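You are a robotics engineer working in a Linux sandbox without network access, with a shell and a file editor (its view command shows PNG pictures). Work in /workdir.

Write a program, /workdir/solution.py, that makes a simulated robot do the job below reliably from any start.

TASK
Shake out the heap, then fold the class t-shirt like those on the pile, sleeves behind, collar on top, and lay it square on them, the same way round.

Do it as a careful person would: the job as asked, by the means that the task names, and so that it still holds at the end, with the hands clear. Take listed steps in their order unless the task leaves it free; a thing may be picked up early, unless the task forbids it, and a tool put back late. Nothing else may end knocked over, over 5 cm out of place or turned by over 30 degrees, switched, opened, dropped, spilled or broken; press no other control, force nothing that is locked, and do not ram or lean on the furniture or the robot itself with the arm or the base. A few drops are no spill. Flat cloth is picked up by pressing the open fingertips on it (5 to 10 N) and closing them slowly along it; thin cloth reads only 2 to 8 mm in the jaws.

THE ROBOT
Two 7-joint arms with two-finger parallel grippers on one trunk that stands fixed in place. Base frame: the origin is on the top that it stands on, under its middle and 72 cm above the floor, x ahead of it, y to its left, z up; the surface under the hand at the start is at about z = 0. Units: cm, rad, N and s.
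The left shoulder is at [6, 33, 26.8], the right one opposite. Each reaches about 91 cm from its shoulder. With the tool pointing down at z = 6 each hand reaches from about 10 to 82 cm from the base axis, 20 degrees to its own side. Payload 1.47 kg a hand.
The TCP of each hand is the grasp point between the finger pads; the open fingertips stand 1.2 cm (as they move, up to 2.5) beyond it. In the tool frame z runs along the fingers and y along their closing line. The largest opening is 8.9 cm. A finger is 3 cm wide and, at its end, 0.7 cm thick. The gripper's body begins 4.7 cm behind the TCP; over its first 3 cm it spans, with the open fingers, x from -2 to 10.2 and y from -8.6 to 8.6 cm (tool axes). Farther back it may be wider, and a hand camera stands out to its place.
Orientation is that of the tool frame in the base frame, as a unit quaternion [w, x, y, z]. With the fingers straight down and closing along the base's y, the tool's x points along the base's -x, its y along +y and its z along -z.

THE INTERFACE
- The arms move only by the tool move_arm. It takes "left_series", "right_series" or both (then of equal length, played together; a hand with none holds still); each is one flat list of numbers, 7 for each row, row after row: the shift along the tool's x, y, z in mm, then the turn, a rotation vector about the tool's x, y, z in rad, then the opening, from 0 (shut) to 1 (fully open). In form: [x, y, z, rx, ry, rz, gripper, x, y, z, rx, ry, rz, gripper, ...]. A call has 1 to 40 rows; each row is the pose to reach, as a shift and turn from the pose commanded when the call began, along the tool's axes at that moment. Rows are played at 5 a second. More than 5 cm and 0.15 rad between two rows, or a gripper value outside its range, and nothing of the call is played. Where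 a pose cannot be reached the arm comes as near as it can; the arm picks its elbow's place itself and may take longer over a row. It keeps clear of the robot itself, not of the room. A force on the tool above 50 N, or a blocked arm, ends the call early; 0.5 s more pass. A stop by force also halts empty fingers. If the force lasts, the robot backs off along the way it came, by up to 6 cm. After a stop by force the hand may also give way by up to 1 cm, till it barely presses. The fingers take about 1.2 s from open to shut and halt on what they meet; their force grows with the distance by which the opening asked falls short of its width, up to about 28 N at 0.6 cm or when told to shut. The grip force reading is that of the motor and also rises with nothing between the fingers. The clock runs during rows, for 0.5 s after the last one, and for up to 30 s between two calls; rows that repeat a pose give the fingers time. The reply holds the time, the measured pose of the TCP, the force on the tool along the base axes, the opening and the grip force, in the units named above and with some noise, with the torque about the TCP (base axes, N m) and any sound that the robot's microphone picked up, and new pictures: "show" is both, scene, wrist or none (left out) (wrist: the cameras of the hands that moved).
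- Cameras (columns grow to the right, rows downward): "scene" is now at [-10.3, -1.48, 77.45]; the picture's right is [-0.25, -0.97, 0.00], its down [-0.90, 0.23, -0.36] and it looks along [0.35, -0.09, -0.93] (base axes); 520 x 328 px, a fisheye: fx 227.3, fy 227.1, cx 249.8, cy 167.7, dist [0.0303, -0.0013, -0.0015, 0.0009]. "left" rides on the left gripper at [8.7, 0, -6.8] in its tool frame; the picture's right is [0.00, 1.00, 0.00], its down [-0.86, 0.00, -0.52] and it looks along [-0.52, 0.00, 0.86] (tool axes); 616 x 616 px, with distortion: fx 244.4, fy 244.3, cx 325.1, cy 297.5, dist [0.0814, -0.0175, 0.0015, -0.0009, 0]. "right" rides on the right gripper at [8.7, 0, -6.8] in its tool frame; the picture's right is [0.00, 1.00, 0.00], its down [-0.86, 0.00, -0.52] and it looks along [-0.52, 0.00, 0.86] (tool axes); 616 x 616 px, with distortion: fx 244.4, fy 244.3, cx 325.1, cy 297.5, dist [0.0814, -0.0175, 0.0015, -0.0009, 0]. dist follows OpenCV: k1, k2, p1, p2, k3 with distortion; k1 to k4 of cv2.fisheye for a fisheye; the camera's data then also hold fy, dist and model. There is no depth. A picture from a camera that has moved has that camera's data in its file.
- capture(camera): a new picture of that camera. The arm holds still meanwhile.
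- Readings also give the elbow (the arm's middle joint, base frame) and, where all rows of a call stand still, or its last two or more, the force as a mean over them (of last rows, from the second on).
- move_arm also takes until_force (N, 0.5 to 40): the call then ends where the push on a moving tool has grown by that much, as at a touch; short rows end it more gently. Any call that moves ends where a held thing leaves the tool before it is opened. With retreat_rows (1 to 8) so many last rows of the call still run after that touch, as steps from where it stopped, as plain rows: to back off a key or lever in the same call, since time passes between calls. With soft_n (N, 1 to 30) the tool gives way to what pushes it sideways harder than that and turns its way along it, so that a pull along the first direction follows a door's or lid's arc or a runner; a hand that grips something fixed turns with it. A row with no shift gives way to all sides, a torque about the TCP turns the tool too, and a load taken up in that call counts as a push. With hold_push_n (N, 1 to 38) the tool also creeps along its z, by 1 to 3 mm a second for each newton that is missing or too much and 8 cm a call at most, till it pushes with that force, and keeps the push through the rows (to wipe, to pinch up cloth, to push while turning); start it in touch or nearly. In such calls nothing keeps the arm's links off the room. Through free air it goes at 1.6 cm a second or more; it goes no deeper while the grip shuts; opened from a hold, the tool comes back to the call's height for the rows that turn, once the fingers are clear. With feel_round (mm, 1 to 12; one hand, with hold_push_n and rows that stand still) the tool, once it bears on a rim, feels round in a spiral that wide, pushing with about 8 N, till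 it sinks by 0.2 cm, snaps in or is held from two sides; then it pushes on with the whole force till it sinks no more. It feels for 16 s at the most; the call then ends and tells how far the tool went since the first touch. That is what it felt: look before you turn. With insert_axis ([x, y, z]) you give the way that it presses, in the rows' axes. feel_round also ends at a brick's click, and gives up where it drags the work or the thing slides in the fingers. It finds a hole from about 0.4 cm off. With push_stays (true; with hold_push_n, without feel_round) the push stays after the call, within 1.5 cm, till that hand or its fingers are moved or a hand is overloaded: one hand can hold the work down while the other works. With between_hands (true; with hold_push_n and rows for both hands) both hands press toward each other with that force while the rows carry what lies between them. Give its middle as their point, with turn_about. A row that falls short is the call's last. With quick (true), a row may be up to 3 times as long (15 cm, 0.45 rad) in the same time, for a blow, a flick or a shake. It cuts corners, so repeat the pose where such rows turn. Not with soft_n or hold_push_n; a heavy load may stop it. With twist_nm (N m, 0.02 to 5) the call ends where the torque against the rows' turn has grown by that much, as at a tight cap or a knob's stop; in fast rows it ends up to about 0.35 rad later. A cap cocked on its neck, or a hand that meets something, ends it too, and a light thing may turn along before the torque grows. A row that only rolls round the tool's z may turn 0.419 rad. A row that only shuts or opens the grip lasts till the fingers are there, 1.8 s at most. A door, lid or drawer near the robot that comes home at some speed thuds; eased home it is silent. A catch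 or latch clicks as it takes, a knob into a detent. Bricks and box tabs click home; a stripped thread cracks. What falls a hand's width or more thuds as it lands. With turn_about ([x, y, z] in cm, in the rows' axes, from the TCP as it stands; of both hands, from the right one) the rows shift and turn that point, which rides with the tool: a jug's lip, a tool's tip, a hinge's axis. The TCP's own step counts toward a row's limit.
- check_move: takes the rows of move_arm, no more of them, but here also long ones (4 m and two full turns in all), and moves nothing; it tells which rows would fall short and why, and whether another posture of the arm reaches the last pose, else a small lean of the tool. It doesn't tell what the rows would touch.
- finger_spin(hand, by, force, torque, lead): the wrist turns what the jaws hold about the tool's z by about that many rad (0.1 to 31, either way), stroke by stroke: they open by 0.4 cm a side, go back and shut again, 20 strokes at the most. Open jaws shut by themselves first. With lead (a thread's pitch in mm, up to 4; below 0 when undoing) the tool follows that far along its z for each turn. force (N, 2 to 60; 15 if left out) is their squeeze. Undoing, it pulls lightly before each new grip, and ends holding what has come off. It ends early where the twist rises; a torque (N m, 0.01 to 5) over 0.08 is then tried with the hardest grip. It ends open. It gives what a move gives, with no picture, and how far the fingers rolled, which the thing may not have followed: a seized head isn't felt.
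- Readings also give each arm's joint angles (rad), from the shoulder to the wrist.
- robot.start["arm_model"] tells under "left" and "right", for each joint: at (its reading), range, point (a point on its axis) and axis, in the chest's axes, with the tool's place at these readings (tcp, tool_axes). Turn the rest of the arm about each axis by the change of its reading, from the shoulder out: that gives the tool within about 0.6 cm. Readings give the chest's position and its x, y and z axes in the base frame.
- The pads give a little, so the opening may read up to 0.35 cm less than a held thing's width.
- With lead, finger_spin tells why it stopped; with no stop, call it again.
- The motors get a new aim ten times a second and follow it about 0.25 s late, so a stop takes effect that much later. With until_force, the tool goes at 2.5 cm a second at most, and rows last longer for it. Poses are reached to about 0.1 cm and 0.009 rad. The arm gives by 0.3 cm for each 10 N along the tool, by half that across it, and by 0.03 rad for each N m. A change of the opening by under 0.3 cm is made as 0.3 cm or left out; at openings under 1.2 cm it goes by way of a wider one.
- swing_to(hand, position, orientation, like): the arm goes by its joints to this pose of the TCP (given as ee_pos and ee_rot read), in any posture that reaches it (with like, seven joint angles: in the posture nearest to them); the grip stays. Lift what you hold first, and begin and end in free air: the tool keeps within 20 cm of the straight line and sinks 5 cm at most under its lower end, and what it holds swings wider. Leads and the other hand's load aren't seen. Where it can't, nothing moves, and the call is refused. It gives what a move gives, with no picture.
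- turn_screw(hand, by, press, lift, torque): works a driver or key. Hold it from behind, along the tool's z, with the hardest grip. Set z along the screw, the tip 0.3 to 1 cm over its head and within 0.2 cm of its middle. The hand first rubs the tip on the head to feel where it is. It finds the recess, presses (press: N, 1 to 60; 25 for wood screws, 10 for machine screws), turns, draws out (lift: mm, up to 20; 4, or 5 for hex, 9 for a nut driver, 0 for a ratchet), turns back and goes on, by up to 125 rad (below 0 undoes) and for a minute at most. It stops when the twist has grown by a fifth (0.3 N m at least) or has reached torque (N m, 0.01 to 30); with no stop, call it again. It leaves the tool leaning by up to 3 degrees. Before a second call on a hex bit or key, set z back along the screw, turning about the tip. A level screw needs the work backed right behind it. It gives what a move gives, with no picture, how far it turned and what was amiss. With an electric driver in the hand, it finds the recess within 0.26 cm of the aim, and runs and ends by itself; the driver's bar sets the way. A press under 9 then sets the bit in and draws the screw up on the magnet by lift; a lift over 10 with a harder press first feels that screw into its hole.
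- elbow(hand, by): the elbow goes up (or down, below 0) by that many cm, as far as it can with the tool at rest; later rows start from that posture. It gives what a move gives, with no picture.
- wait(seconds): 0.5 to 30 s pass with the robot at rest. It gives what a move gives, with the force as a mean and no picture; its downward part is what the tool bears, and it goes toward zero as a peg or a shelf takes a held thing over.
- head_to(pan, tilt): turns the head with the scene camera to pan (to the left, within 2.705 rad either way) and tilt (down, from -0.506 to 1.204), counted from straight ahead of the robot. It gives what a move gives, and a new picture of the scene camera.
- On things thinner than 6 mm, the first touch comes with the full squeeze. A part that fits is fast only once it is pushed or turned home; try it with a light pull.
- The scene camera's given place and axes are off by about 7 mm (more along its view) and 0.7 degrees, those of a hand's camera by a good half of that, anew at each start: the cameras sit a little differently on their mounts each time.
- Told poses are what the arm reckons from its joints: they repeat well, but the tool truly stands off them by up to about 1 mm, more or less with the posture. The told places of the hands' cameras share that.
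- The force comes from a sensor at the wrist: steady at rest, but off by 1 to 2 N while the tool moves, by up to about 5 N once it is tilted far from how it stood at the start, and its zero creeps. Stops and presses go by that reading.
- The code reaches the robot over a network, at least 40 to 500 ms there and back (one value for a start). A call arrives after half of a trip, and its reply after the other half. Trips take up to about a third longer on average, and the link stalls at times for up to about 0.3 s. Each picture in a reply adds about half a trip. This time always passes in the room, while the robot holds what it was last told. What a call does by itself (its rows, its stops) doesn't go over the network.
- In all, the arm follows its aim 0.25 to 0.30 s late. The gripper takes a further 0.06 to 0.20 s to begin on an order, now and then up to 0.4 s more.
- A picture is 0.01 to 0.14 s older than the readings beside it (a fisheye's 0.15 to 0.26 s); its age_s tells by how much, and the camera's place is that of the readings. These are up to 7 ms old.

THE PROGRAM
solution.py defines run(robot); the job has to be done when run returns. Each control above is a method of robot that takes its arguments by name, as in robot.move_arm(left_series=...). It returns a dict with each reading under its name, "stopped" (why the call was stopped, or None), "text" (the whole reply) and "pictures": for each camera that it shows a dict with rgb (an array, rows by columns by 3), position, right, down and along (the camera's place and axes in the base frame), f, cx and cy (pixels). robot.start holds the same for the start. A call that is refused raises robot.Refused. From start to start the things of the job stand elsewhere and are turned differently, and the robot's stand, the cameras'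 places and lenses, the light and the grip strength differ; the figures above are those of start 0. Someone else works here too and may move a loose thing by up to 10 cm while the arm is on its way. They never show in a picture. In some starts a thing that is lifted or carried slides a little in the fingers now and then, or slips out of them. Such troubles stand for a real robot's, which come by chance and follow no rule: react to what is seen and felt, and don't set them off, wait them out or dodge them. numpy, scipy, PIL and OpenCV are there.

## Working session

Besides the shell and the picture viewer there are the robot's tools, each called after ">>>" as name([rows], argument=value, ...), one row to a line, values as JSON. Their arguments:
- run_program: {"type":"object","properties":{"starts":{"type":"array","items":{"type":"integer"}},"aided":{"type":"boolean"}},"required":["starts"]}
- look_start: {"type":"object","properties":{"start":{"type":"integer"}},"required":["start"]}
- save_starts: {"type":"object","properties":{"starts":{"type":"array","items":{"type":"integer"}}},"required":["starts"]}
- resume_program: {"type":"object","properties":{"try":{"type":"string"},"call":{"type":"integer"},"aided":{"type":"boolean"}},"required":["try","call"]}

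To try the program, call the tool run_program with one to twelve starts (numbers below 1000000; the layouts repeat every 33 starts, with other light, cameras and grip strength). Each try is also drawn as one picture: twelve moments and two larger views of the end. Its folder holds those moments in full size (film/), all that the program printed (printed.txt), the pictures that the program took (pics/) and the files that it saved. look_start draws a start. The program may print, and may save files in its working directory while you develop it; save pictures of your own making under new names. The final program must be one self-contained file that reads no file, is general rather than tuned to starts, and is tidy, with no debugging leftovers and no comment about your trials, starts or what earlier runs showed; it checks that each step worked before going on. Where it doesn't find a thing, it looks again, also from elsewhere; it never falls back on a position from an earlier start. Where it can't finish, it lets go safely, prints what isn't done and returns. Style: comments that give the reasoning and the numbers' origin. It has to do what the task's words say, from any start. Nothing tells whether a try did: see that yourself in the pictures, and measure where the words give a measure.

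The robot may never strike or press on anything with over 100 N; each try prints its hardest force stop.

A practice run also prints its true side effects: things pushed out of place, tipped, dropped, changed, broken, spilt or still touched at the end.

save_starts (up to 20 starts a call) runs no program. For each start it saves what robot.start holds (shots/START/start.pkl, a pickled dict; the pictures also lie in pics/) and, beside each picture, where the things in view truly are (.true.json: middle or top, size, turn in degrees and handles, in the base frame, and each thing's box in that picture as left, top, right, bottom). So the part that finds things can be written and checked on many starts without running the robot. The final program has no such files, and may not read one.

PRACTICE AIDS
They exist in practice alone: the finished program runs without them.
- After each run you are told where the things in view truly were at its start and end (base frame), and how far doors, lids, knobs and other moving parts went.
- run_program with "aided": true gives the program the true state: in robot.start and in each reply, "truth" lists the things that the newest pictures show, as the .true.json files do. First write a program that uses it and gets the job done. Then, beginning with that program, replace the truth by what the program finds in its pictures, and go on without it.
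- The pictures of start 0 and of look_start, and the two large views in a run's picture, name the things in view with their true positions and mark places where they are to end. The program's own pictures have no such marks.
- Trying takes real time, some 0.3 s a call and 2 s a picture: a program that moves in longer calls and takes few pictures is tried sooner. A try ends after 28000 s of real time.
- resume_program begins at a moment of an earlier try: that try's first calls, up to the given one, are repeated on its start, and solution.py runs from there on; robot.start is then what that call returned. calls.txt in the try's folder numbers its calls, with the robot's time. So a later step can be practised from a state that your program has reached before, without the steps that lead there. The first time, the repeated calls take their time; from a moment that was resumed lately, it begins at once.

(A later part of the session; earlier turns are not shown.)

```bash
cd /workdir; cat src/c_room.py src/d_hands.py
```

```text
# ---------------------------------------------------------------- the robot's bulk

# From the arm model: shoulder to elbow, elbow to wrist, and the wrist's place from the TCP.
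UPPER_ARM, FOREARM, WRIST_ABOVE, WRIST_INWARD = 29.8, 35.1, 24.7, 7.6
# Balls (ahead on the camera's side, sideways, up, radius) that cover fingers, body, camera and flange.
HAND_BALLS = np.array([[0, 0, 1, 2.6], [0, 4.6, 7.5, 3.4], [0, -4.6, 7.5, 3.4], [7.5, 0, 7.5, 3.6],
                       [0, 3, 13, 4.2], [0, -3, 13, 4.2], [5, 0, 12, 3.4], [0, 0, 19, 5.0], [0, 0, 25, 5.2]])
# The head stands on a post, a bar along x some 10 cm up, and a thin mast that leans back.
MAST_BALLS = np.array([[0, 0, 3, 4.8]] + [[x, 0, 9.5, 3.3] for x in (-8.5, -4, 0, 4.6)]
                      + [[-1 - 0.22 * (z - 11.5), 0, z, 2.4] for z in range(14, 72, 4)] + [[-16, 0, 79, 9]])


def arm_balls(hand, p, turn):
    """Balls over an arm with its elbow up and its fingers down at p; p and turn may be arrays."""
    p, shoulder = np.asarray(p, float), SHOULDER[hand]
    turn = np.broadcast_to(turn, p.shape[:-1])
    ahead = at_height(along(turn), 0)[..., None, :]
    aside = at_height(left_of(along(turn)), 0)[..., None, :]
    on_hand = p[..., None, :] + ahead * HAND_BALLS[:, :1] + aside * HAND_BALLS[:, 1:2] + UP * HAND_BALLS[:, 2:3]
    outward = at_height(along(bearing(hand, p)), 0)
    wrist = p + UP * WRIST_ABOVE - outward * WRIST_INWARD
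    run, rise = np.sum((wrist - shoulder) * outward, -1), wrist[..., 2] - shoulder[2]
    span = np.hypot(run, rise)
    bend = np.arccos(np.clip((UPPER_ARM ** 2 + span ** 2 - FOREARM ** 2) / (2 * UPPER_ARM * span + 1e-9), -1, 1))
    slope = (np.arctan2(rise, run) + bend)[..., None]
    elbow = shoulder + UPPER_ARM * (outward * np.cos(slope) + UP * np.sin(slope))
    links = [wrist + (elbow - wrist) * t for t in (0, 0.25, 0.5, 0.75, 1)]
    links += [elbow + (shoulder - elbow) * t for t in (0.33, 0.67, 1)]
    links += [np.broadcast_to(at_height(shoulder, z), p.shape) for z in (17, 9, 2)]
    radii = np.concatenate([HAND_BALLS[:, 3], [5.5, 5.5, 6, 6, 7, 7, 8, 8, 6.5, 6.5, 6.5]])
    middles = np.concatenate([on_hand, np.stack(links, -2)], -2)
    return np.concatenate([middles, np.broadcast_to(radii[:, None], middles.shape[:-1] + (1,))], -1)


def gap(balls, others):
    """The least distance between two sets of balls."""
    a, b = balls[..., :, None, :].astype(np.float32), others[..., None, :, :].astype(np.float32)
    return (np.linalg.norm(a[..., :3] - b[..., :3], axis=-1) - a[..., 3] - b[..., 3]).min((-1, -2))


def reach_left(hand, p):
    """How far p lies inside the space that the hand reaches with its fingers down."""
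    p = np.asarray(p, float)
    radius = np.linalg.norm(p[..., :2] - SHOULDER[hand][:2], axis=-1)
    span = np.hypot(radius - WRIST_INWARD, p[..., 2] + WRIST_ABOVE - SHOULDER[hand][2])
    # The wrist keeps 2.5 cm short of a stretched arm; near its own base the elbow folds no further,
    # and the first joint ends at 3.05 rad.
    return np.minimum.reduce([UPPER_ARM + FOREARM - 2.5 - span, radius - np.interp(p[..., 2], [2, 15], [18, 15]),
                              (2.95 - np.abs(bearing(hand, p))) * radius])


# ---------------------------------------------------------------- the table

def is_cloth(colours):
    """The shirts are teal, with far less red than green; wood, robot and print have more."""
    return colours[..., 0] < -0.25


class Table:
    """The table's top as a rectangle, and which of its sides have something higher beside them."""

    OVERHANG = 3.0  # a counter's slab may stand out over the table by about 2 cm

    def __init__(self, views):
        """views: (picture of the head camera, balls of the robot as it stood)."""
        grid = Grid((0, 0), 110, 1.0)
        points = at_height(grid.xy, 0)
        # The robot stands on the table, so the strips beside its mast show the table's colour.
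        sample = (np.abs(grid.xy[..., 0]) < 12) & (np.abs(np.abs(grid.xy[..., 1]) - 15) < 6)
        wood, shown, bright = (np.zeros(sample.shape) for _ in range(3))
        for pic, balls in views:
            colours, seen = log_colours(pic, points)
            seen &= ~behind(pic["position"], points, balls) & ~ndimage.binary_dilation(is_cloth(colours), iterations=3)
            if np.count_nonzero(sample & seen) < 30:
                continue
            off = colours - np.median(colours[sample & seen], 0)
            wood += seen & np.all(np.abs(off) < [0.07, 0.1, 0.45], -1)
            bright += seen & (off[..., 2] > -0.2)
            shown += seen
        known = shown > 0
        labels, _ = ndimage.label(ndimage.binary_opening(wood > 0.4 * shown, np.ones((3, 3))))
        places, is_top = grid.xy[known], (np.isin(labels, labels[sample]) & (labels > 0))[known]
        angle = max(np.arange(0, np.pi / 2, 0.05), key=lambda a: self.fit(places[::5], is_top[::5], a)[0])
        angle = max(angle + np.arange(-0.04, 0.045, 0.008), key=lambda a: self.fit(places, is_top, a)[0])
        self.normals = along(angle + np.arange(4) * np.pi / 2)
        self.limits = self.fit(places, is_top, angle)[1]
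        self.walls = []
        beyond = places @ self.normals.T - self.limits
        for side in range(4):
            abreast, out = np.delete(beyond, side, 1).max(1) < -3, beyond[:, side]
            # Floor and cupboard fronts are dark. A higher top is bright, and from the head it
            # appears some 15 cm farther out than it stands.
            band = abreast & (out > 12) & (out < 30)
            if band.any() and np.mean(bright[known][band] > 0) > 0.7:
                self.walls.append(side)
                # Only a narrow dark gap parts it from the table, and its colour may be much the same.
                for back in np.arange(-10, 0, 0.5):
                    strip = abreast & (np.abs(out - back) < 0.5)
                    if np.count_nonzero(strip) > 15 and is_top[strip].mean() < 0.55:
                        self.limits[side] += back
                        break

    @staticmethod
    def fit(places, is_top, angle):
        """The sides, one after the other, go where they take in most table and least else."""
        out = places @ along(angle + np.arange(4) * np.pi / 2).T
        votes, limits = np.where(is_top, 1.0, -1.0), np.full(4, 28.0)
        for side in list(range(4)) * 2:
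            inside = np.all(np.delete(out - limits, side, 1) < 0, 1)
            sums = np.cumsum(np.histogram(out[inside, side], np.arange(0, 150, 0.5), weights=votes[inside])[0])
            limits[side] = 0.5 * (np.argmax(sums) + 1)
        return votes[np.all(out < limits, 1)].sum(), limits

    def inside(self, xy):
        """Distance to the nearest edge, below zero off the table."""
        return (self.limits - np.asarray(xy)[..., :2] @ self.normals.T).min(-1)

    def from_walls(self, xy):
        distances = self.limits - self.OVERHANG - np.asarray(xy)[..., :2] @ self.normals.T
        return distances[..., self.walls].min(-1, initial=99.0)


# ---------------------------------------------------------------- finding room

class Frame:
    """A place and heading on the table, or arrays of them; local points are (ahead, to the left, up)."""

    def __init__(self, origin, angle):
        self.origin, self.angle = np.asarray(origin, float)[..., :2], np.asarray(angle, float)

    def __getitem__(self, which):
        return Frame(self.origin[which], self.angle[which])

    def place(self, local):
        local = np.asarray(local, float)
        spread = (...,) + (None,) * (local.ndim - 1) + (slice(None),)
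        ahead = along(self.angle)[spread]
        xy = self.origin[spread] + ahead * local[..., :1] + left_of(ahead) * local[..., 1:2]
        return xy if local.shape[-1] == 2 else at_height(xy, local[..., 2])

    def local(self, xy):
        off, ahead = np.asarray(xy, float)[..., :2] - self.origin, along(self.angle)
        return np.stack([off @ ahead, off @ left_of(ahead)], -1)


class Room:
    """Margins in cm: above zero, a hand or a piece of cloth has room where it is to go."""

    def __init__(self, table):
        self.table, self.pile = table, None

    def for_arm(self, hand, p, turn, balls):
        radius, bottom = balls[..., 3], balls[..., 2] - balls[..., 3]
        # Over a wall the edge is free from 22 cm up; farther in, things may stand up to 42 cm.
        wall = self.table.from_walls(balls) - radius + np.interp(bottom, [20, 24, 40, 44], [0, 10, 12, 60])
        on_hand = balls[..., :len(HAND_BALLS), :]
        return np.minimum.reduce([wall[..., :-4].min(-1), gap(balls[..., :-4, :], MAST_BALLS),
                                  gap(on_hand, balls[..., -4:, :]) + 1, reach_left(hand, p),
                                  (2.85 - np.abs(turn - bearing(hand, p))) * 20])  # the last joint's range

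    def for_arms(self, ways, turns):
        """ways, turns: {hand: array}, of equal shape."""
        balls = {h: arm_balls(h, ways[h], turns[h]) for h in ways}
        margins = [self.for_arm(h, ways[h], turns[h], balls[h]) for h in ways]
        if len(ways) == 2:
            margins.append(gap(balls["left"], balls["right"]))
        else:
            (hand,) = ways
            margins.append(gap(balls[hand], np.array([[*SHOULDER[OTHER[hand]][:2], z, 9] for z in (5, 17, 29)])))
        return np.minimum.reduce(margins)

    def for_cloth(self, xy):
        """Cloth stays on the table, off the robot's feet and off the pile."""
        from_foot = np.hypot(xy[..., 0] - np.clip(xy[..., 0], -7.5, 3.5), xy[..., 1]) - 4.5
        margins = [self.table.inside(xy) + 1, self.table.from_walls(xy) + Table.OVERHANG - 1,
                   np.minimum(from_foot, 4 * from_foot)]  # the foot is narrow, but cloth cannot pass through it
        margins += [np.linalg.norm(xy - SHOULDER[h][:2], axis=-1) - 7 for h in HANDS]
        if self.pile is not None:
            margins.append(np.linalg.norm(xy - self.pile, axis=-1) - 16)
        return np.minimum.reduce(margins)

    def for_stage(self, frames, options):
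        """The best margin among options, each {hand: (local way, heading of the camera in the frame)}."""
        margins = []
        for option in options:
            ways = {h: frames.place(way) for h, (way, _) in option.items()}
            turns = {}
            for h, (_, turn) in option.items():
                facing = bearing(h, ways[h]).mean(-1, keepdims=True)
                turns[h] = facing + wrap(frames.angle[..., None] + turn - facing)
            margins.append(self.for_arms(ways, turns).min(-1))
        return np.array(margins)

    def best_frame(self, cloth, stages, middle, within, enough=3.0, cost=None):
        """Where a piece of work has most room: cloth's local outline and the stages of the hands."""
        def rate(frames):
            penalty = cost(frames) if cost else np.zeros(len(frames.angle))
            margin = np.minimum(self.for_cloth(frames.place(cloth)).min(-1) + 1, enough)
            for options in stages:
                keep = np.argsort(penalty - margin, kind="stable")[:1500]
                keep = keep[margin[keep] > margin.max() - 8]
                frames, penalty = frames[keep], penalty[keep]
                margin = np.minimum(margin[keep], self.for_stage(frames, options).max(0))
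            order = np.argsort(penalty - margin, kind="stable")
            return frames[order], margin[order]

        def spread(middles, angles, shifts, turns):
            off = np.stack(np.meshgrid(shifts, shifts, turns, indexing="ij"), -1).reshape(-1, 3)
            angles = (angles[:, None] + off[:, 2]).ravel()
            return Frame((middles[:, None] + off[:, :2]).reshape(-1, 2) - Frame((0, 0), angles).place(heart), angles)

        heart = np.mean(cloth, 0)
        frames, _ = rate(spread(np.array([middle[:2]], float), np.zeros(1),
                                np.arange(-within, within + 1, 4.0), np.arange(0, 2 * np.pi, np.pi / 12)))
        frames, margin = rate(spread(frames[:8].place(heart), frames.angle[:8], [-1.4, 0, 1.4], [-0.1, -0.05, 0, 0.05, 0.1]))
        return frames[0], float(margin[0])


# ---------------------------------------------------------------- the hands at work

TOUCH = 2.8  # height of the TCP over what the nearly shut fingertips rest on
PINCH_SPAN = 3.0
QUARTERS = np.arange(4) * np.pi / 2


class Setback(Exception):
    """A step has not worked; the job goes on from what is then seen."""


class Hands(Arms):
    def __init__(self, robot):
        super().__init__(robot)
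        self.room, self.holding = None, set()

    def balls(self, hand):
        pose = self.pose(hand)
        return arm_balls(hand, pose.p, pose.turn)

    def move(self, **arguments):
        """Like go, and makes sure that the hands arrived and still hold what they held."""
        went = self.go(**arguments)
        self.check_grips()
        if not went and "until_force" not in arguments:
            raise Setback(self.now["stopped"])
        for hand in HANDS if went else ():
            goal = arguments.get(hand)
            goal = goal[-1] if isinstance(goal, list) else goal
            if goal and "until_force" not in arguments and np.linalg.norm(self.measured(hand)[0] - goal.p) > 2:
                raise Setback(f"the {hand} hand fell short of where it was sent")

    def check_grips(self):
        lost = {h for h in self.holding if self.width(h) < 0.08}  # one layer reads 0.2 cm
        self.holding -= lost
        if lost:
            raise Setback(f"the cloth is not in the {' and '.join(sorted(lost))} hand")

    def margin(self, poses):
        """poses: {hand: list of Pose}, played together."""
        return self.room.for_arms({h: np.array([q.p for q in way]) for h, way in poses.items()},
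                                  {h: np.array([q.turn for q in way]) for h, way in poses.items()})

    def facing(self, hand, p, turn):
        """The heading as the wrist would take it at p."""
        return bearing(hand, p) + wrap(turn - bearing(hand, p))

    def choose(self, options, enough=2.5):
        """Of options, each {hand: list of Pose}, the one with room that rolls the wrists least."""
        busy = {h: self.pose(h) for h in self.holding}
        now = {h: self.pose(h) for h in HANDS}

        def room_for(option):
            count = len(next(iter(option.values())))
            return self.margin({**{h: [q] * count for h, q in busy.items()}, **option}).min()

        def roll(option):
            return sum(abs(way[0].turn - now[h].turn) for h, way in option.items())

        best = max(options, key=lambda option: min(room_for(option), enough) - 0.2 * roll(option))
        return best, room_for(best)

    def parked(self, hand):
        """Folded up beside its own shoulder, on the side where the hand is now."""
        side = 1 if hand == "left" else -1
        angle = side * (0.2 if abs(bearing(hand, self.pose(hand).p)) < np.pi / 2 else -2.8)
        return Pose(at_height(SHOULDER[hand][:2] + 24 * along(angle), 46), angle, opening=PINCH_SPAN)

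    @staticmethod
    def route(hand, start, goal, height, tucked):
        """Corners of a way up, across and down, as (bearing, radius, height, roll, opening)."""
        def polar(pose):
            angle = bearing(hand, pose.p)
            return np.array([angle, np.linalg.norm(pose.p[:2] - SHOULDER[hand][:2]), pose.p[2],
                             pose.turn - angle, pose.opening])

        keys = np.array([polar(start)] * 3 + [polar(goal)] * 3)
        keys[1:5, 2] = np.maximum(keys[1:5, 2], height)
        # The farther out, the lower the hand can be held.
        for key in keys[1:5]:
            key[2] = min(key[2], max(2 + np.sqrt(max(60 ** 2 - (key[1] - WRIST_INWARD) ** 2, 0)), 14))
        if tucked:
            keys[2:4, 1], keys[2:4, 2] = 17.5, max(height, 32)  # so the hand passes between its base and the mast
        return keys

    @staticmethod
    def rows_through(routes):
        rows = {h: [] for h in routes}
        for leg in range(5):
            steps = [k[leg + 1] - k[leg] for k in routes.values()]
            radius = max(k[leg:leg + 2, 1].max() for k in routes.values())
            count = max(max(np.linalg.norm([s[0] * radius, s[1], s[2]]) / 5, abs(s[0] + s[3]) / 0.3,
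                            abs(s[0]) / 0.25, abs(s[3]) / 0.35) for s in steps)
            count = int(np.ceil(count - 0.02))
            for (h, keys), step in zip(routes.items(), steps):
                for k in range(count):
                    angle, r, z, roll, opening = keys[leg] + step * (k + 1) / count
                    rows[h].append(Pose(at_height(SHOULDER[h][:2] + r * along(angle), z), angle + roll, opening=opening))
        return rows

    def travel(self, height=10.0, show=None, **goals):
        """Takes hands to poses by a way that has room; an empty hand that is in the way is parked."""
        now = {h: self.pose(h) for h in HANDS}
        plans = [goals]
        for idle in set(HANDS) - set(goals) - self.holding:
            plans.append({**goals, idle: self.parked(idle)})
        best = (-np.inf, None)
        for level, tucked in ((0, False), (24, False), (32, True), (44, False), (44, True)):
            for plan in plans:
                routes = {h: self.route(h, now[h], plan[h], max(level, height), tucked) for h in plan}
                for order in [[tuple(plan)]] + ([[(h,), (OTHER[h],)] for h in HANDS] if len(plan) == 2 else []):
                    rows = {h: [now[h]] for h in HANDS}
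                    for group in order:
                        part = self.rows_through({h: routes[h] for h in group})
                        count = len(part[group[0]])
                        for h in HANDS:
                            rows[h] += part.get(h, rows[h][-1:] * count)
                    margins = self.margin(rows)
                    ends = min(margins[0], self.margin({h: [q] for h, q in goals.items()})[0], 1.5)
                    spare = margins.min() - ends
                    if spare > best[0] + 0.3:
                        best = (spare, {h: rows[h][1:] + rows[h][-1:] for h in plan}, margins.min())
                    if spare > -0.3:
                        break
                if best[0] > -0.3:
                    break
            if best[0] > -0.3:
                break
        if best[0] < -0.3 and best[2] < -1.5:
            raise Setback("there is no room for the hands to pass")
        went = self.play(best[1], quick=True, show=show)
        self.check_grips()
        if not went or any(np.linalg.norm(self.measured(h)[0] - way[-1].p) > 2 for h, way in best[1].items()):
            raise Setback(self.now["stopped"] or "a hand fell short of where it was sent")

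    def pinch(self, poses, span=PINCH_SPAN):
        """Presses the open fingertips on the cloth with 7 N and closes them slowly along it."""
        self.travel(**{h: q.but(p=q.p + 0.3 * UP, opening=span) for h, q in poses.items()})
        openings = [span, span] + list(np.arange(span - 0.7, 0.8, -0.7)) + [0.0]
        self.play({h: [self.pose(h).but(opening=o) for o in openings] for h in poses}, hold_push_n=7)
        self.holding |= set(poses)
        self.check_grips()

    def let_go(self, *hands, rise=9.0):
        ways = {}
        for hand in hands:
            pose = self.pose(hand).but(opening=PINCH_SPAN)
            ways[hand] = [pose, pose.shifted(rise * UP)]
        self.holding -= set(hands)
        if ways:
            self.move(**ways)

    def shake(self, direction):
        """Three jerks of 7 cm to each side, each with a drop of 4 cm."""
        off = [s * 7 * at_height(direction, 0) - dip * UP for s, dip in ((1, 0), (-1, 4), (1, 0), (-1, 4), (1, 0))]
        rows = {h: [self.pose(h).shifted(o) for o in off] + [self.pose(h)] * 2 for h in self.holding}
        self.play(rows, quick=True)
        self.check_grips()
```

```bash
cd /workdir; cat dev/dbg.py dev/pl.py dev/t4.py dev/t3.py dev/mont.py dev/cam.py
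```

```text
# ---- development only
import time, pickle
_T0 = time.time(); _N = [0]
def LOG(*a):
    open('log.txt', 'a').write(' '.join(str(x) for x in a) + '\n')
def F(a, k=1): return ','.join(f'{v:.{k}f}' for v in np.ravel(a))
_call = Arms.call
def _logged(self, name, **kw):
    l = _call(self, name, **kw); _N[0] += 1
    import sys
    fr = sys._getframe(1); names = []
    while fr and len(names) < 2:
        if fr.f_code.co_name not in ('go', 'play', 'call'): names.append(fr.f_code.co_name)
        fr = fr.f_back
    LOG(f"{_N[0]} [{time.time()-_T0:.0f} t={l['t']:.1f}] {'<'.join(names)} " + ' '.join(f"{h[0].upper()} {F(l[h+'_ee_pos'])} w{l[h+'_grip_width']} F{l[h+'_wrist_force'][2]:.0f} q{F(l[h+'_joint angles'])}" for h in HANDS), (l.get('stopped') or '')[:150], ' '.join(x[:200] for x in l['text'].split('\n') if 'short' in x))
    return l
Arms.call = _logged
def truth(r, tag=''):
    T = [t for t in r.get('truth', []) if 'teal' in t['name']]
    if not T: return None
    T = T[0]; LOG(f"   truth {tag} own {T['own_corners']} neck {T['neck']} open {T['lies_open']} top {T['top_z']}"); return T
def ident(robot):
    for s in range(36):
        d = pickle.load(open(f'/workdir/shots/{s}/start.pkl', 'rb'))
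        if np.allclose(d['left_ee_pos'], robot.start['left_ee_pos'], atol=.1) and np.allclose(d['right_ee_pos'], robot.start['right_ee_pos'], atol=.1): return s
U = np.array([1, 1, 0]) / 2 ** .5; V = np.array([1, -1, 0]) / 2 ** .5
def uv(u, v, z): return U * u + V * v + UP * z
import sys,glob,json,re,time,pickle,itertools
exec(''.join(open(f).read() for f in sorted(glob.glob('src/[abc]_*.py'))))
tabs=pickle.load(open('dev/tabs.pkl','rb'))
def room(s):
    T=Table.__new__(Table); T.__dict__.update(tabs[s]); R=Room(T)
    R.pile=np.array(json.loads(re.search(r'"folded class t-shirt", "centre": (\[.*?\])',open(glob.glob(f'shots/{s}/pics/000_scene.true.json')[0]).read())[1])[:2]) if s in (0,2,7,11,14,28) else np.array([-23,-8.])
    return R
def outline(pts,step=5):
    pts=np.array(pts,float); pts=np.r_[pts,pts[::-1]*[1,-1]]
    return np.concatenate([np.linspace(a,b,max(1,int(np.linalg.norm(b-a)/step)),endpoint=False) for a,b in zip(pts,np.roll(pts,-1,0))])
Q=np.pi/2
def two(w1,w2,t1,t2,swap=True):
    o=[{'left':(w1,a),'right':(w2,b)} for a in t1 for b in t2]
    if swap: o+=[{'left':(w2,b),'right':(w1,a)} for a in t1 for b in t2]
    return o
def sym(w,b): return [(a,b,z) for a,z in w]
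def sides(ah,close):
    return [two([(7,s*19.5,2.7),(7,-s*2,3)],[(ah,s*13.5,2.7),(ah,s*5.4,3)],close[0],close[1]) for s in (1,-1)]
def sides1(ah,close):
    return [[{h:(w,t)} for h in HANDS for t in close[0]] for s in (1,-1) for w in ([(7,s*19.5,2.7),(7,-s*2,3)],[(ah,s*13.5,2.7),(ah,s*5.4,3)])]
G=outline([(0,4),(3,15),(7,23),(15,20),(15,15),(23,15)])
Fl=outline([(0,4),(3,15),(7,23),(15,20),(15,15),(40,15)])
def fill(o,L): return np.r_[o,[(a,b) for a in np.arange(5,L-2,6) for b in (-9,-3,3,9)]]
G=fill(G,23);Fl=fill(Fl,40)
def hold(w,ch): return two(sym(w,ch*13.5),sym(w,-ch*13.5),(Q,-Q),(Q,-Q),False)

def draw(R,items,k=4):
    g=Grid((0,0),80,1/k); im=np.full(g.xy.shape[:2]+(3,),60,'u1'); im[R.table.inside(g.xy)>0]=(120,170,200); im[R.table.from_walls(g.xy)<0]=(200,200,200)
    im[(R.for_cloth(g.xy)<0)&(R.table.inside(g.xy)>0)]=(90,90,90)
    im=im[::-1,::-1].copy()
    for pts,c in items:
        for p in np.reshape(pts,(-1,np.shape(pts)[-1])): cv2.circle(im,(int((80-p[1])*k),int((80-p[0])*k)),2,c,-1)
    return im
exec(open('dev/pl.py').read())
ims=[]
for s in (0,1,10,25):
    R=room(s); mid=(-28,3) if s==0 else (26,-4)
    for name,cl,w,ah in (('G1',G,[(-2,42),(25,15),(7,3)],21),('F1',Fl,[(-2,42),(38.5,3)],38.5)):
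        for ch in (1,-1):
            st=[hold(w,ch)]+sides1(ah,((0,Q,2*Q,-Q),))
            f,m=R.best_frame(cl,st,mid,24,enough=6)
            print(s,name,ch,f'{m:5.1f} {np.round(f.origin)} {np.degrees(wrap(f.angle)):4.0f}',np.round([R.for_cloth(f.place(cl)).min()]+[R.for_stage(f,o).max() for o in st],1))
            ims.append(draw(R,[(f.place(cl),(0,120,0))],2.4))
cv2.imwrite('v/a.jpg',np.vstack([np.hstack(ims[i:i+4]) for i in range(0,16,4)]))
import sys,glob,json,re,time
exec(''.join(open(f).read() for f in sorted(glob.glob('src/[abc]_*.py'))))
def load(path):
    p=json.load(open(path[:-4]+'.json')); p['rgb']=cv2.imread(path)[...,::-1].copy()
    for k in ('position','right','down','along'): p[k]=np.array(p[k])
    return p
import pickle
out=[]; tabs={}
g=Grid((0,0),110,.7)
for s in [0, 2, 7, 11, 14, 28, 1, 10, 6, 17, 20, 25]:
    fs=sorted(glob.glob(f'runs/008_start{s}/pics/*_scene.png'))[4:7]
    l=open(f'runs/008_start{s}/log.txt').read().split('\n')[6].split()
    P={'left':np.array(eval(l[l.index('L')+1])),'right':np.array(eval(l[l.index('R')+1]))}
    balls=np.concatenate([arm_balls(h,P[h],0)+[0,0,0,1.5] for h in HANDS]+[MAST_BALLS[MAST_BALLS[:,2]<58]])
    views=[(load(f),balls) for f in fs]
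    t=time.time(); T=Table(views); print(s,np.round(np.degrees(heading(T.normals[0])),1),T.limits,T.walls,round(time.time()-t,2))
    tabs[s]=vars(T)
    im=np.zeros(g.xy.shape[:2]+(3,),'u1')
    for p,_ in views:
        px,seen=project(p,at_height(g.xy,0)); hid=behind(p['position'],at_height(g.xy,0),balls); px[~seen]=-5
        v=cv2.remap(p['rgb'],px[...,0].astype('f4'),px[...,1].astype('f4'),1); v[hid]=v[hid]*[.6,.6,1]; im[seen]=v[seen]
    im[np.abs(T.inside(g.xy))<.4]=(255,0,0)
    out.append(im[::-1,::-1,::-1])
pickle.dump(tabs,open('dev/tabs.pkl','wb'))
cv2.imwrite('v/a.jpg',cv2.resize(np.vstack([np.hstack(out[i:i+4]) for i in (0,4,8)]),None,fx=1.25,fy=1.25))
import sys,cv2,numpy as np
# mont.py out cols height files...
out=sys.argv[1]; cols=int(sys.argv[2]); H=int(sys.argv[3]); ims=[]
for f in sys.argv[4:]:
    im=cv2.imread(f); im=cv2.resize(im,(int(im.shape[1]*H/im.shape[0]),H),interpolation=cv2.INTER_AREA if H<im.shape[0] else cv2.INTER_CUBIC)
    cv2.putText(im,f.split('/')[-1][:-4],(3,14),0,0.5,(255,255,255),1); ims.append(im)
rows=[np.hstack(ims[i:i+cols]) for i in range(0,len(ims),cols)]
W=max(r.shape[1] for r in rows)
cv2.imwrite(out,np.vstack([np.pad(r,((0,0),(0,W-r.shape[1]),(0,0))) for r in rows]),[cv2.IMWRITE_JPEG_QUALITY,90])
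import numpy as np, cv2, json, pickle
def project(p, P):
    P=np.asarray(P,float); d=P-np.asarray(p['position'])
    x=d@np.asarray(p['right']); y=d@np.asarray(p['down']); z=d@np.asarray(p['along'])
    k=p['dist']
    if p['model']=='fisheye':
        r=np.hypot(x,y)+1e-9; th=np.arctan2(r,z)
        t2=th*th; td=th*(1+k[0]*t2+k[1]*t2**2+k[2]*t2**3+k[3]*t2**4)
        u=x/r*td; v=y/r*td; ok=th<1.15
    else:
        zz=np.maximum(z,1e-3); a=x/zz; b=y/zz; r2=a*a+b*b
        g=1+k[0]*r2+k[1]*r2**2+k[4]*r2**3
        u=a*g+2*k[2]*a*b+k[3]*(r2+2*a*a); v=b*g+k[2]*(r2+2*b*b)+2*k[3]*a*b
        ok=(z>0.1)&(r2<3.6)
    return np.stack([p['f']*u+p['cx'],p['fy']*v+p['cy']],-1),ok
def topview(p,x0,x1,y0,y1,res,z=0):
    xs=np.arange(x1,x0,-res); ys=np.arange(y1,y0,-res)
    X,Y=np.meshgrid(xs,ys,indexing='ij')
    uv,ok=project(p,np.stack([X,Y,np.full_like(X,z)],-1))
    uv[~ok]=-10
    return cv2.remap(p['rgb'],uv[...,0].astype('f4'),uv[...,1].astype('f4'),cv2.INTER_LINEAR)
def load(path):
    p=json.load(open(path[:-4]+'.json')); p['rgb']=cv2.imread(path)[...,::-1].copy(); return p
```

```bash
cd /workdir; cat dev/e7.py; cat dev/e8.py; cat dev/base0.py | head -150; cat runs/007_start1/log.txt | cut -c1-220 | head -60
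```

```text
def near_turn(hand, p, closing, prefer=None):
    b = bearing(hand, p); t = heading(closing) + np.pi / 2
    c = [b + wrap(t - b), b + wrap(t + np.pi - b)]
    return min(c, key=lambda x: abs(x - (b if prefer is None else prefer)))
def pinch(a, poses, w=3.0):
    a.go(**{h: [p.but(p=at_height(p.p, 9), opening=w), p.but(p=at_height(p.p, 3.0), opening=w)] for h, p in poses.items()})
    rows = {h: [a.pose(h).but(opening=o) for o in [w, w, w, w * .75, w * .5, w * .25, 0, 0]] for h in poses}
    a.play(rows, hold_push_n=7, show='wrist')
def reachmap(a, robot):
    a.go(left=Pose([38, 25, 35], 0, opening=3), right=Pose([38, -25, 35], 0, opening=3), quick=True, step=9)
    for h in HANDS: a.call('elbow', hand=h, by=20)
    for pan in (0, 2.1, -2.1, 2.7, -2.7): a.call('head_to', pan=pan, tilt=1.2)
    def check(h, ways):
        p, ax = a.measured(h); n = []
        for q in ways: n += [*(10 * ax.T @ (q.p - p)), *Rotation.from_matrix(ax.T @ q.axes()).as_rotvec(), .3]
        try: t = robot.check_move(**{h + '_series': [float(x) for x in n]})['text']
        except robot.Refused as e: t = 'REF ' + str(e)
        LOG('check', h, [F(q.p, 0) for q in ways[-1:]], len(ways), t.replace('\n', ' | ')[:700])
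    S = SHOULDER['right']
    for z in (2.5, 15, 30, 45):
        for turn in (0, 1.57):
            check('right', [Pose(at_height(S[:2] + along(.5) * r, z), .5 + turn) for r in range(30, 10, -1)])
    for turn in (-1.57, 0, -3):
        check('left', [Pose([x, -11, 2.5], turn) for x in range(24, -4, -2)])
        check('left', [Pose([x, -5, 2.5], turn) for x in range(24, -4, -2)])
    for z in (15, 30, 45):
      for r in (18, 22, 26):
        for off in (0, 1.57, -1.57):
            check('right', [Pose(at_height(S[:2] + along(t) * r, z), t + off) for t in np.arange(.4, 2.65, .2)])
    check('right', [Pose([35, -10, z], .5) for z in range(46, 70, 2)])
def run(robot):
    a = Arms(robot); sid = ident(robot)
    if sid in (0, 1): return reachmap(a, robot)
    across = sid % 2
    T = truth(robot.start); c = np.array(T['centre']); g = c + [3, 0, 0]
    a.call('head_to', pan=0, tilt=1.0)
    park = Pose([36, 24, 35], -0.3, opening=3)
    a.go(left=park, right=Pose(at_height(g, 22), bearing('right', g), opening=5), quick=True, step=9)
    for h in HANDS: a.call('elbow', hand=h, by=20)
    a.go(right=a.pose('right').but(p=at_height(g, 9)))
    a.go(right=[a.pose('right').but(opening=o) for o in (3.5, 2, 0, 0)])
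    def drag():
        p = a.pose('right')
        a.go(right=[p.but(p=p.p + [3, 0, 22]), Pose([27, 6, 52], 1.0)], rest=2, show='scene'); truth(a.now, 'hang')
        a.go(right=[Pose([28, 4, 42], 1.0), Pose([38, -24, 8], 1.2), Pose([39, -27, 4], 1.2)], show='scene')
        C = np.array(truth(a.now, 'dragged')['own_corners']); p = a.pose('right').p
        k = np.argmax(np.linalg.norm(C - p, axis=1)); return k, C[k], unit((C[k] - p)[:2])
    def grip(h, tip, d):
        p = tip[:2] - d * 1.5
        return Pose(at_height(p, 3), near_turn(h, p, left_of(d) if across else d))
    k1, tip, d = drag()
    a.go(right=[a.pose('right').but(opening=4)] * 3 + [a.pose('right').but(opening=3).shifted(UP * 14)])
    pinch(a, {'right': grip('right', tip, d)})
    k2, tip, d = drag()
    pinch(a, {'left': grip('left', tip, d)})
    held = {'right': k1, 'left': k2}; LOG('held', held)
    def line(mid, ang, half, z): return {'left': Pose(at_height(np.array(mid) + along(ang) * half, z), ang - np.pi / 2 - (0.8 if across else 0)), 'right': Pose(at_height(np.array(mid) - along(ang) * half, z), ang - np.pi / 2 + (0.8 if across else 0))}
    half = np.linalg.norm((a.pose('left').p - a.pose('right').p)[:2]) / 2
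    a.go(**{h: a.pose(h).but(p=at_height(a.pose(h).p, 42)) for h in HANDS}, rest=2, show='scene'); truth(a.now, 'diag')
    if set(held.values()) != {2, 3}:
        h = 'left' if held['left'] < 2 else 'right'; k = 5 - held[OTHER[h]]
        if k > 3: return
        P = {x: a.pose(x) for x in HANDS}
        a.go(**{x: [P[x].shifted([-9, -3, -14]), P[x].but(p=at_height(P[x].p + [4, 0, 0], 8))] for x in HANDS}, show='both')
        C = np.array(truth(a.now, 'flaps')['own_corners']); tip = C[k]
        a.go(**{h: [a.pose(h).but(opening=4)] * 3 + [a.pose(h).but(opening=3).shifted(UP * 12)]}, show='scene')
        T = truth(a.now, 'rel'); tip = np.array(T['own_corners'][k])
        pinch(a, {h: grip(h, tip, unit((tip - T['centre'])[:2]))})
    a.go(**{h: a.pose(h).shifted(UP * 15 + [4, 0, 0]) for h in HANDS})
    def line(u, half, z): return {'left': Pose(uv(u, 24.5 - half, z), .8 if not across else -.8), 'right': Pose(uv(u, 24.5 + half, z), .8 if not across else 2.3)}
    a.go(**line(24, 19, 46), rest=3, show='scene'); truth(a.now, 'sleeves')
    L = [line(16, 19, 44), line(13, 19, 32), line(20, 19, 16), line(31, 19.5, 4)]
    a.go(**{h: [l[h] for l in L] for h in HANDS}, show='scene'); truth(a.now, 'laid')
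    a.go(**{h: [a.pose(h).but(opening=4)] * 3 + [a.pose(h).but(opening=4).shifted(UP * 14)] for h in HANDS})
    a.go(left=park, right=Pose(uv(16, 24, 30) + [3, 3, 0], .8, lean=along(.8) * .5, opening=8.9), show='both'); truth(a.now, 'end')
def polar_way(hand, a, b):
    S = SHOULDER[hand][:2]; t0, t1 = bearing(hand, a.p), bearing(hand, b.p)
    r0, r1 = np.linalg.norm(a.p[:2] - S), np.linalg.norm(b.p[:2] - S)
    side = 1 if hand == 'right' else -1
    way = []
    n = int(abs(t1 - t0) / .13) + 2
    for s in np.linspace(0, 1, n)[1:]:
        t = t0 + (t1 - t0) * s; r = r0 + (r1 - r0) * s
        if s < 1 and 1.0 < side * t < 2.35: r = min(r, 19 / np.sin(side * t))
        q = a.toward(b, s); way.append(q.but(p=at_height(S + along(t) * r, q.p[2])))
    return way
def run(robot):
    a = Arms(robot); sid = ident(robot)
    for pan in (0, 2.2, -2.2): a.call('head_to', pan=pan, tilt=1.2)
    tr = {}
    a.go(**{h: [a.pose(h).but(p=at_height(a.pose(h).p, 46)), Pose(at_height(SHOULDER[h][:2] + along(s * .5) * 26, 46), 0, opening=3)] for h, s in (('left', 1), ('right', -1))}, quick=True, step=9)
    for h in HANDS: a.call('elbow', hand=h, by=20)
    for pan in (-2.2, 2.2, 0):
        a.call('head_to', pan=pan, tilt=1.2)
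        for t in a.now['truth']: tr[t['name'] + str(round(t['centre'][2]) if 'fold' in t['name'] else '')] = t
    LOG(tr)
    pile = max([t for t in tr.values() if 'fold' in t['name']], key=lambda t: t['centre'][2]); heap = [t for t in tr.values() if 'teal' in t['name']][0]
    c = np.array(heap['centre']); b = bearing('right', c)
    a.go(right=polar_way('right', a.pose('right'), Pose(at_height(c, 36), b, opening=3)), quick=True, step=9, rest=1, show='wrist')
    c = np.array(pile['centre']); b = bearing('right', c)
    a.go(right=a.pose('right').but(turn=a.pose('right').turn + 1.5), quick=True, step=9, rest=1, show='wrist')
    a.go(right=polar_way('right', a.pose('right'), Pose(at_height(c, 32), b + 1.5, opening=3)), quick=True, step=9, rest=1, show='wrist')
    a.go(right=a.pose('right').but(turn=b + 1.5 - np.pi), quick=True, step=9, rest=1, show='wrist')
    if c[0] < 0 and sid % 2:
        a.go(right=a.pose('right').but(turn=b + 1.5), quick=True, step=9)
        a.go(right=polar_way('right', a.pose('right'), Pose([30, -18, 36], 0, opening=3)), quick=True, step=9)
        a.go(left=Pose([30, 12, 36], 0, opening=3), quick=True, step=9)
        def check(tag, ways):
            s = {}
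            for h, w in ways.items():
                p, ax = a.measured(h); n = []
                for q in w: n += [*(10 * ax.T @ (q.p - p)), *Rotation.from_matrix(ax.T @ q.axes()).as_rotvec(), .3]
                s[h + '_series'] = [float(x) for x in n]
            try: t = robot.check_move(**s)['text']
            except robot.Refused as e: t = 'REF ' + str(e)
            LOG('check', tag, t.replace('\n', ' | ')[:500])
        for ang in (1.57, 2.36, 3.14, 0):
          for name, tl, tr_ in (('out', ang, ang - np.pi), ('fwd', ang - 1.57, ang - 1.57)):
            m = np.array([32, -6])
            check(f'ang {ang} {name} rows=30..11', {'left': [Pose(at_height(m + along(ang) * d / 2, 4), tl) for d in range(30, 10, -1)], 'right': [Pose(at_height(m - along(ang) * d / 2, 4), tr_) for d in range(30, 10, -1)]})
import numpy as np, cv2, time, json, pickle
from scipy.spatial.transform import Rotation as Rot, Slerp
def quat2R(q): return Rot.from_quat([q[1],q[2],q[3],q[0]]).as_matrix()
def R2quat(R):
    q=Rot.from_matrix(R).as_quat(); return [float(q[3]),float(q[0]),float(q[1]),float(q[2])]
def unit(v): v=np.asarray(v,float); return v/np.linalg.norm(v)
def frame(z,x):
    z=unit(z); x=np.asarray(x,float); x=unit(x-z*(x@z)); return np.stack([x,np.cross(z,x),z],1)
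def down(yaw):
    return frame([0,0,-1],[-np.cos(yaw),-np.sin(yaw),0])
class Bot:
    def __init__(s,robot):
        s.r=robot; s.last=robot.start; s.t0=time.time(); s.g={'left':1.,'right':1.}
    def pose(s,h): return np.array(s.last[h+'_ee_pos'],float),quat2R(s.last[h+'_ee_rot'])
    def log(s,tag):
        l=s.last
        s.n=getattr(s,'n',0)+(not tag.startswith('cap'))
        f=lambda a,k=1:','.join(f'{v:.{k}f}' for v in a)
        open('log.txt','a').write(f"{s.n} [{time.time()-s.t0:.0f} t={l['t']:.1f}] {tag} "+' '.join(f"{h[0]} {f(l[h+'_ee_pos'])} w{l[h+'_grip_width']} F{f(l[h+'_wrist_force'])} q{f(l[h+'_joint angles'])}" for h in ('left','right'))+f" {l.get('stopped') or ''}\n")
    def go(s,step=4.,astep=0.13,show=None,hold=0,**kw):
        tg={h:kw.pop(h) for h in ('left','right') if h in kw}
        n=1; st={}
        for h,(p,R,g) in tg.items():
            p0,R0=s.pose(h); p=p0 if p is None else np.array(p,float); R=R0 if R is None else R
            g=s.g[h] if g is None else g
            rv=Rot.from_matrix(R0.T@R).as_rotvec(); st[h]=(p0,R0,p,rv,s.g[h],g)
            n=max(n,int(np.ceil(np.linalg.norm(p-p0)/step)),int(np.ceil(np.linalg.norm(rv)/astep)))
        n=max(n,kw.pop('rows',1))
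        ts=list(np.arange(1,n+1)/n)+[1.]*hold
        for i in range(0,len(ts),40):
            ser={}
            for h,(p0,R0,p,rv,g0,g) in st.items():
                pc,Rc=s.pose(h); rows=[]
                for t in ts[i:i+40]:
                    rows+=list(Rc.T@(p0+(p-p0)*t-pc)*10)+list(Rot.from_matrix(Rc.T@R0@Rot.from_rotvec(rv*t).as_matrix()).as_rotvec())+[g0+(g-g0)*t]
                ser[h+'_series']=[float(a) for a in rows]
                s.g[h]=g
            if show and i+40>=len(ts): ser['show']=show
            s.last=s.r.move_arm(**ser,**kw)
            if s.last.get('stopped'): break
        s.log('go'); return s.last
    def swing(s,h,p,R,like=None):
        kw={} if like is None else {'like':[float(a) for a in like]}
        try: s.last=s.r.swing_to(hand=h,position=[float(a) for a in p],orientation=R2quat(R),**kw)
        except s.r.Refused as e: print('refused',e); return False
        s.log('swing'); return True
    def head(s,pan,tilt):
        s.last=s.r.head_to(pan=pan,tilt=tilt); s.log('head'); return s.last['pictures']['scene']
    def cap(s,c):
        r=s.r.capture(camera=c); s.log('cap '+c); return r['pictures'][c]

SH={'left':np.array([6,33,26.8]),'right':np.array([6,-33,26.8])}
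def radial(h,p,pitch):
    d=np.array(p,float)-SH[h]; d[2]=0; d=unit(d); up=np.array([0,0,1.])
    return frame(d*np.cos(pitch)-up*np.sin(pitch), d*np.sin(pitch)+up*np.cos(pitch))
def shirt(b,tag=''):
    T=[t for t in b.last['truth'] if 'teal' in t['name']][0]
    open('log.txt','a').write(f"   {tag} own {T['own_corners']} neck {T['neck']} open {T['lies_open']} top {T['top_z']}\n"); return T
def ident(robot):
    for s in range(36):
        d=pickle.load(open(f'/workdir/shots/{s}/start.pkl','rb'))
        if np.allclose(d['left_ee_pos'],robot.start['left_ee_pos'],atol=.1) and np.allclose(d['right_ee_pos'],robot.start['right_ee_pos'],atol=.1): return s
U=np.array([1,1,0])/2**.5; V=np.array([1,-1,0])/2**.5; Z=np.array([0,0,1.])
def uv(u,v,z): return U*u+V*v+Z*z
1 [2 t=2.2] reachmap<run L 38.0,24.9,35.0 w3.01 F0 q0.4,-0.5,-0.1,2.2,-0.1,1.5,0.3 R 37.9,-25.0,35.0 w3.01 F-0 q0.0,-0.5,0.2,2.2,0.1,1.5,0.2  
2 [2 t=3.1] reachmap<run L 38.0,24.9,35.0 w3.01 F0 q0.4,-0.5,-0.1,2.2,-0.1,1.5,0.3 R 38.0,-25.0,35.0 w3.01 F0 q0.0,-0.5,0.2,2.2,0.1,1.5,0.2  
3 [3 t=3.9] reachmap<run L 38.0,24.9,35.0 w3.01 F0 q0.4,-0.5,-0.1,2.2,-0.1,1.5,0.3 R 38.0,-25.0,35.0 w3.01 F0 q0.0,-0.5,0.2,2.2,0.1,1.5,0.2  
4 [5 t=5.3] reachmap<run L 38.0,24.9,35.0 w3.01 F0 q0.4,-0.5,-0.1,2.2,-0.1,1.5,0.3 R 38.0,-25.0,35.0 w3.01 F0 q0.0,-0.5,0.2,2.2,0.1,1.5,0.2  
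5 [8 t=7.7] reachmap<run L 38.0,24.9,35.0 w3.01 F0 q0.4,-0.5,-0.1,2.2,-0.1,1.5,0.3 R 38.0,-25.0,35.0 w3.01 F0 q0.0,-0.5,0.2,2.2,0.1,1.5,0.2  
6 [12 t=11.6] reachmap<run L 38.0,24.9,35.0 w3.01 F0 q0.4,-0.5,-0.1,2.2,-0.1,1.5,0.3 R 38.0,-25.0,35.0 w3.01 F0 q0.0,-0.5,0.2,2.2,0.1,1.5,0.2  
7 [16 t=15.9] reachmap<run L 38.0,24.9,35.0 w3.01 F0 q0.4,-0.5,-0.1,2.2,-0.1,1.5,0.3 R 38.0,-25.0,35.0 w3.01 F0 q0.0,-0.5,0.2,2.2,0.1,1.5,0.2  
8 [20 t=20.6] reachmap<run L 38.0,24.9,35.0 w3.01 F0 q0.4,-0.5,-0.1,2.2,-0.1,1.5,0.3 R 38.0,-25.0,35.0 w3.01 F0 q0.0,-0.5,0.2,2.2,0.1,1.5,0.2  
check right ['16,-28,2'] 20 right hand would fall short: row 14, 15, 16, 17, 18, 19, 20 (row 14: joint 4 at its end (1 is at the shoulder); short by 1.0 cm and 0.0 rad; no clear posture reaches the last pose from here; i
check right ['16,-28,2'] 20 right hand would fall short: row 14, 15, 16, 17, 18, 19, 20 (row 14: joint 4 at its end (1 is at the shoulder); short by 1.0 cm and 0.0 rad; no clear posture reaches the last pose from here)
check right ['16,-28,15'] 20 right hand would fall short: row 19, 20 (row 19: the arm would meet the robot's body; short by 0.4 cm and 0.0 rad; no clear posture reaches the last pose from here; it does with the tool turn
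check right ['16,-28,15'] 20 right hand would fall short: row 18, 19, 20 (row 18: the arm would meet the robot's body; short by 0.5 cm and 0.0 rad; no clear posture reaches the last pose from here; it does with the tool 
check right ['16,-28,30'] 20 every row is in reach
check right ['16,-28,30'] 20 every row is in reach
check right ['16,-28,45'] 20 every row is in reach
check right ['16,-28,45'] 20 every row is in reach
check left ['-2,-11,2'] 14 every row is in reach
check left ['-2,-5,2'] 14 left hand would fall short: row 10, 11, 12, 13, 14 (row 10: the arm would meet the robot's body; short by 1.0 cm and 0.0 rad; no clear posture reaches the last pose from here)
check left ['-2,-11,2'] 14 every row is in reach
check left ['-2,-5,2'] 14 left hand would fall short: row 10, 11, 12, 13, 14 (row 10: the arm would meet the robot's body; short by 0.4 cm and 0.0 rad; no clear posture reaches the last pose from here)
check left ['-2,-11,2'] 14 every row is in reach
check left ['-2,-5,2'] 14 left hand would fall short: row 10, 11, 12, 13, 14 (row 10: the arm would meet the robot's body; short by 0.7 cm and 0.0 rad; no clear posture reaches the last pose from here)
check right ['-9,-24,15'] 12 every row is in reach
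check right ['-9,-24,15'] 12 right hand would fall short: row 7, 8, 9, 10, 11, 12 (row 7: the arm would meet the robot's body; short by 0.7 cm and 1.204 rad; another posture of the arm reaches the last pose)
check right ['-9,-24,15'] 12 every row is in reach
check right ['-13,-22,15'] 12 right hand would fall short: row 8, 9, 10, 11 (row 8: the arm would meet the robot's body; short by 0.4 cm and 0.017 rad; another posture of the arm reaches the last pose)
check right ['-13,-22,15'] 12 right hand would fall short: row 7, 8, 9, 10, 11, 12 (row 7: joint 2, 7 at its end (1 is at the shoulder); short by 0.6 cm and 0.454 rad; another posture of the arm reaches the last pose)
check right ['-13,-22,15'] 12 every row is in reach
check right ['-16,-20,15'] 12 right hand would fall short: row 8, 9, 10, 11, 12 (row 8: the arm would meet the robot's body; short by 1.3 cm and 0.052 rad; another posture of the arm reaches the last pose)
check right ['-16,-20,15'] 12 right hand would fall short: row 7, 8, 9, 10, 11, 12 (row 7: joint 2, 7 at its end (1 is at the shoulder); short by 0.6 cm and 0.471 rad; another posture of the arm reaches the last pose)
check right ['-16,-20,15'] 12 right hand would fall short: row 8, 9, 10, 11 (row 8: the arm would meet the robot's body; short by 0.8 cm and 0.035 rad; another posture of the arm reaches the last pose)
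check right ['-9,-24,30'] 12 every row is in reach
check right ['-9,-24,30'] 12 every row is in reach
check right ['-9,-24,30'] 12 every row is in reach
check right ['-13,-22,30'] 12 every row is in reach
check right ['-13,-22,30'] 12 every row is in reach
check right ['-13,-22,30'] 12 every row is in reach
check right ['-16,-20,30'] 12 right hand would fall short: row 9, 10, 11, 12 (row 9: the arm would meet the robot's body; short by 3.9 cm and 0.157 rad; another posture of the arm reaches the last pose)
check right ['-16,-20,30'] 12 every row is in reach
check right ['-16,-20,30'] 12 every row is in reach
check right ['-9,-24,45'] 12 every row is in reach
check right ['-9,-24,45'] 12 every row is in reach
check right ['-9,-24,45'] 12 every row is in reach
check right ['-13,-22,45'] 12 every row is in reach
check right ['-13,-22,45'] 12 every row is in reach
check right ['-13,-22,45'] 12 every row is in reach
check right ['-16,-20,45'] 12 right hand would fall short: row 9, 10, 11, 12 (row 9: the arm would meet the robot's body; short by 1.0 cm and 0.035 rad; another posture of the arm reaches the last pose)
check right ['-16,-20,45'] 12 every row is in reach
check right ['-16,-20,45'] 12 every row is in reach
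check right ['35,-10,68'] 12 right hand would fall short: row 9, 10, 11, 12 (row 9: the arm is stretched; short by 1.9 cm and 0.0 rad; no clear posture reaches the last pose from here)
```

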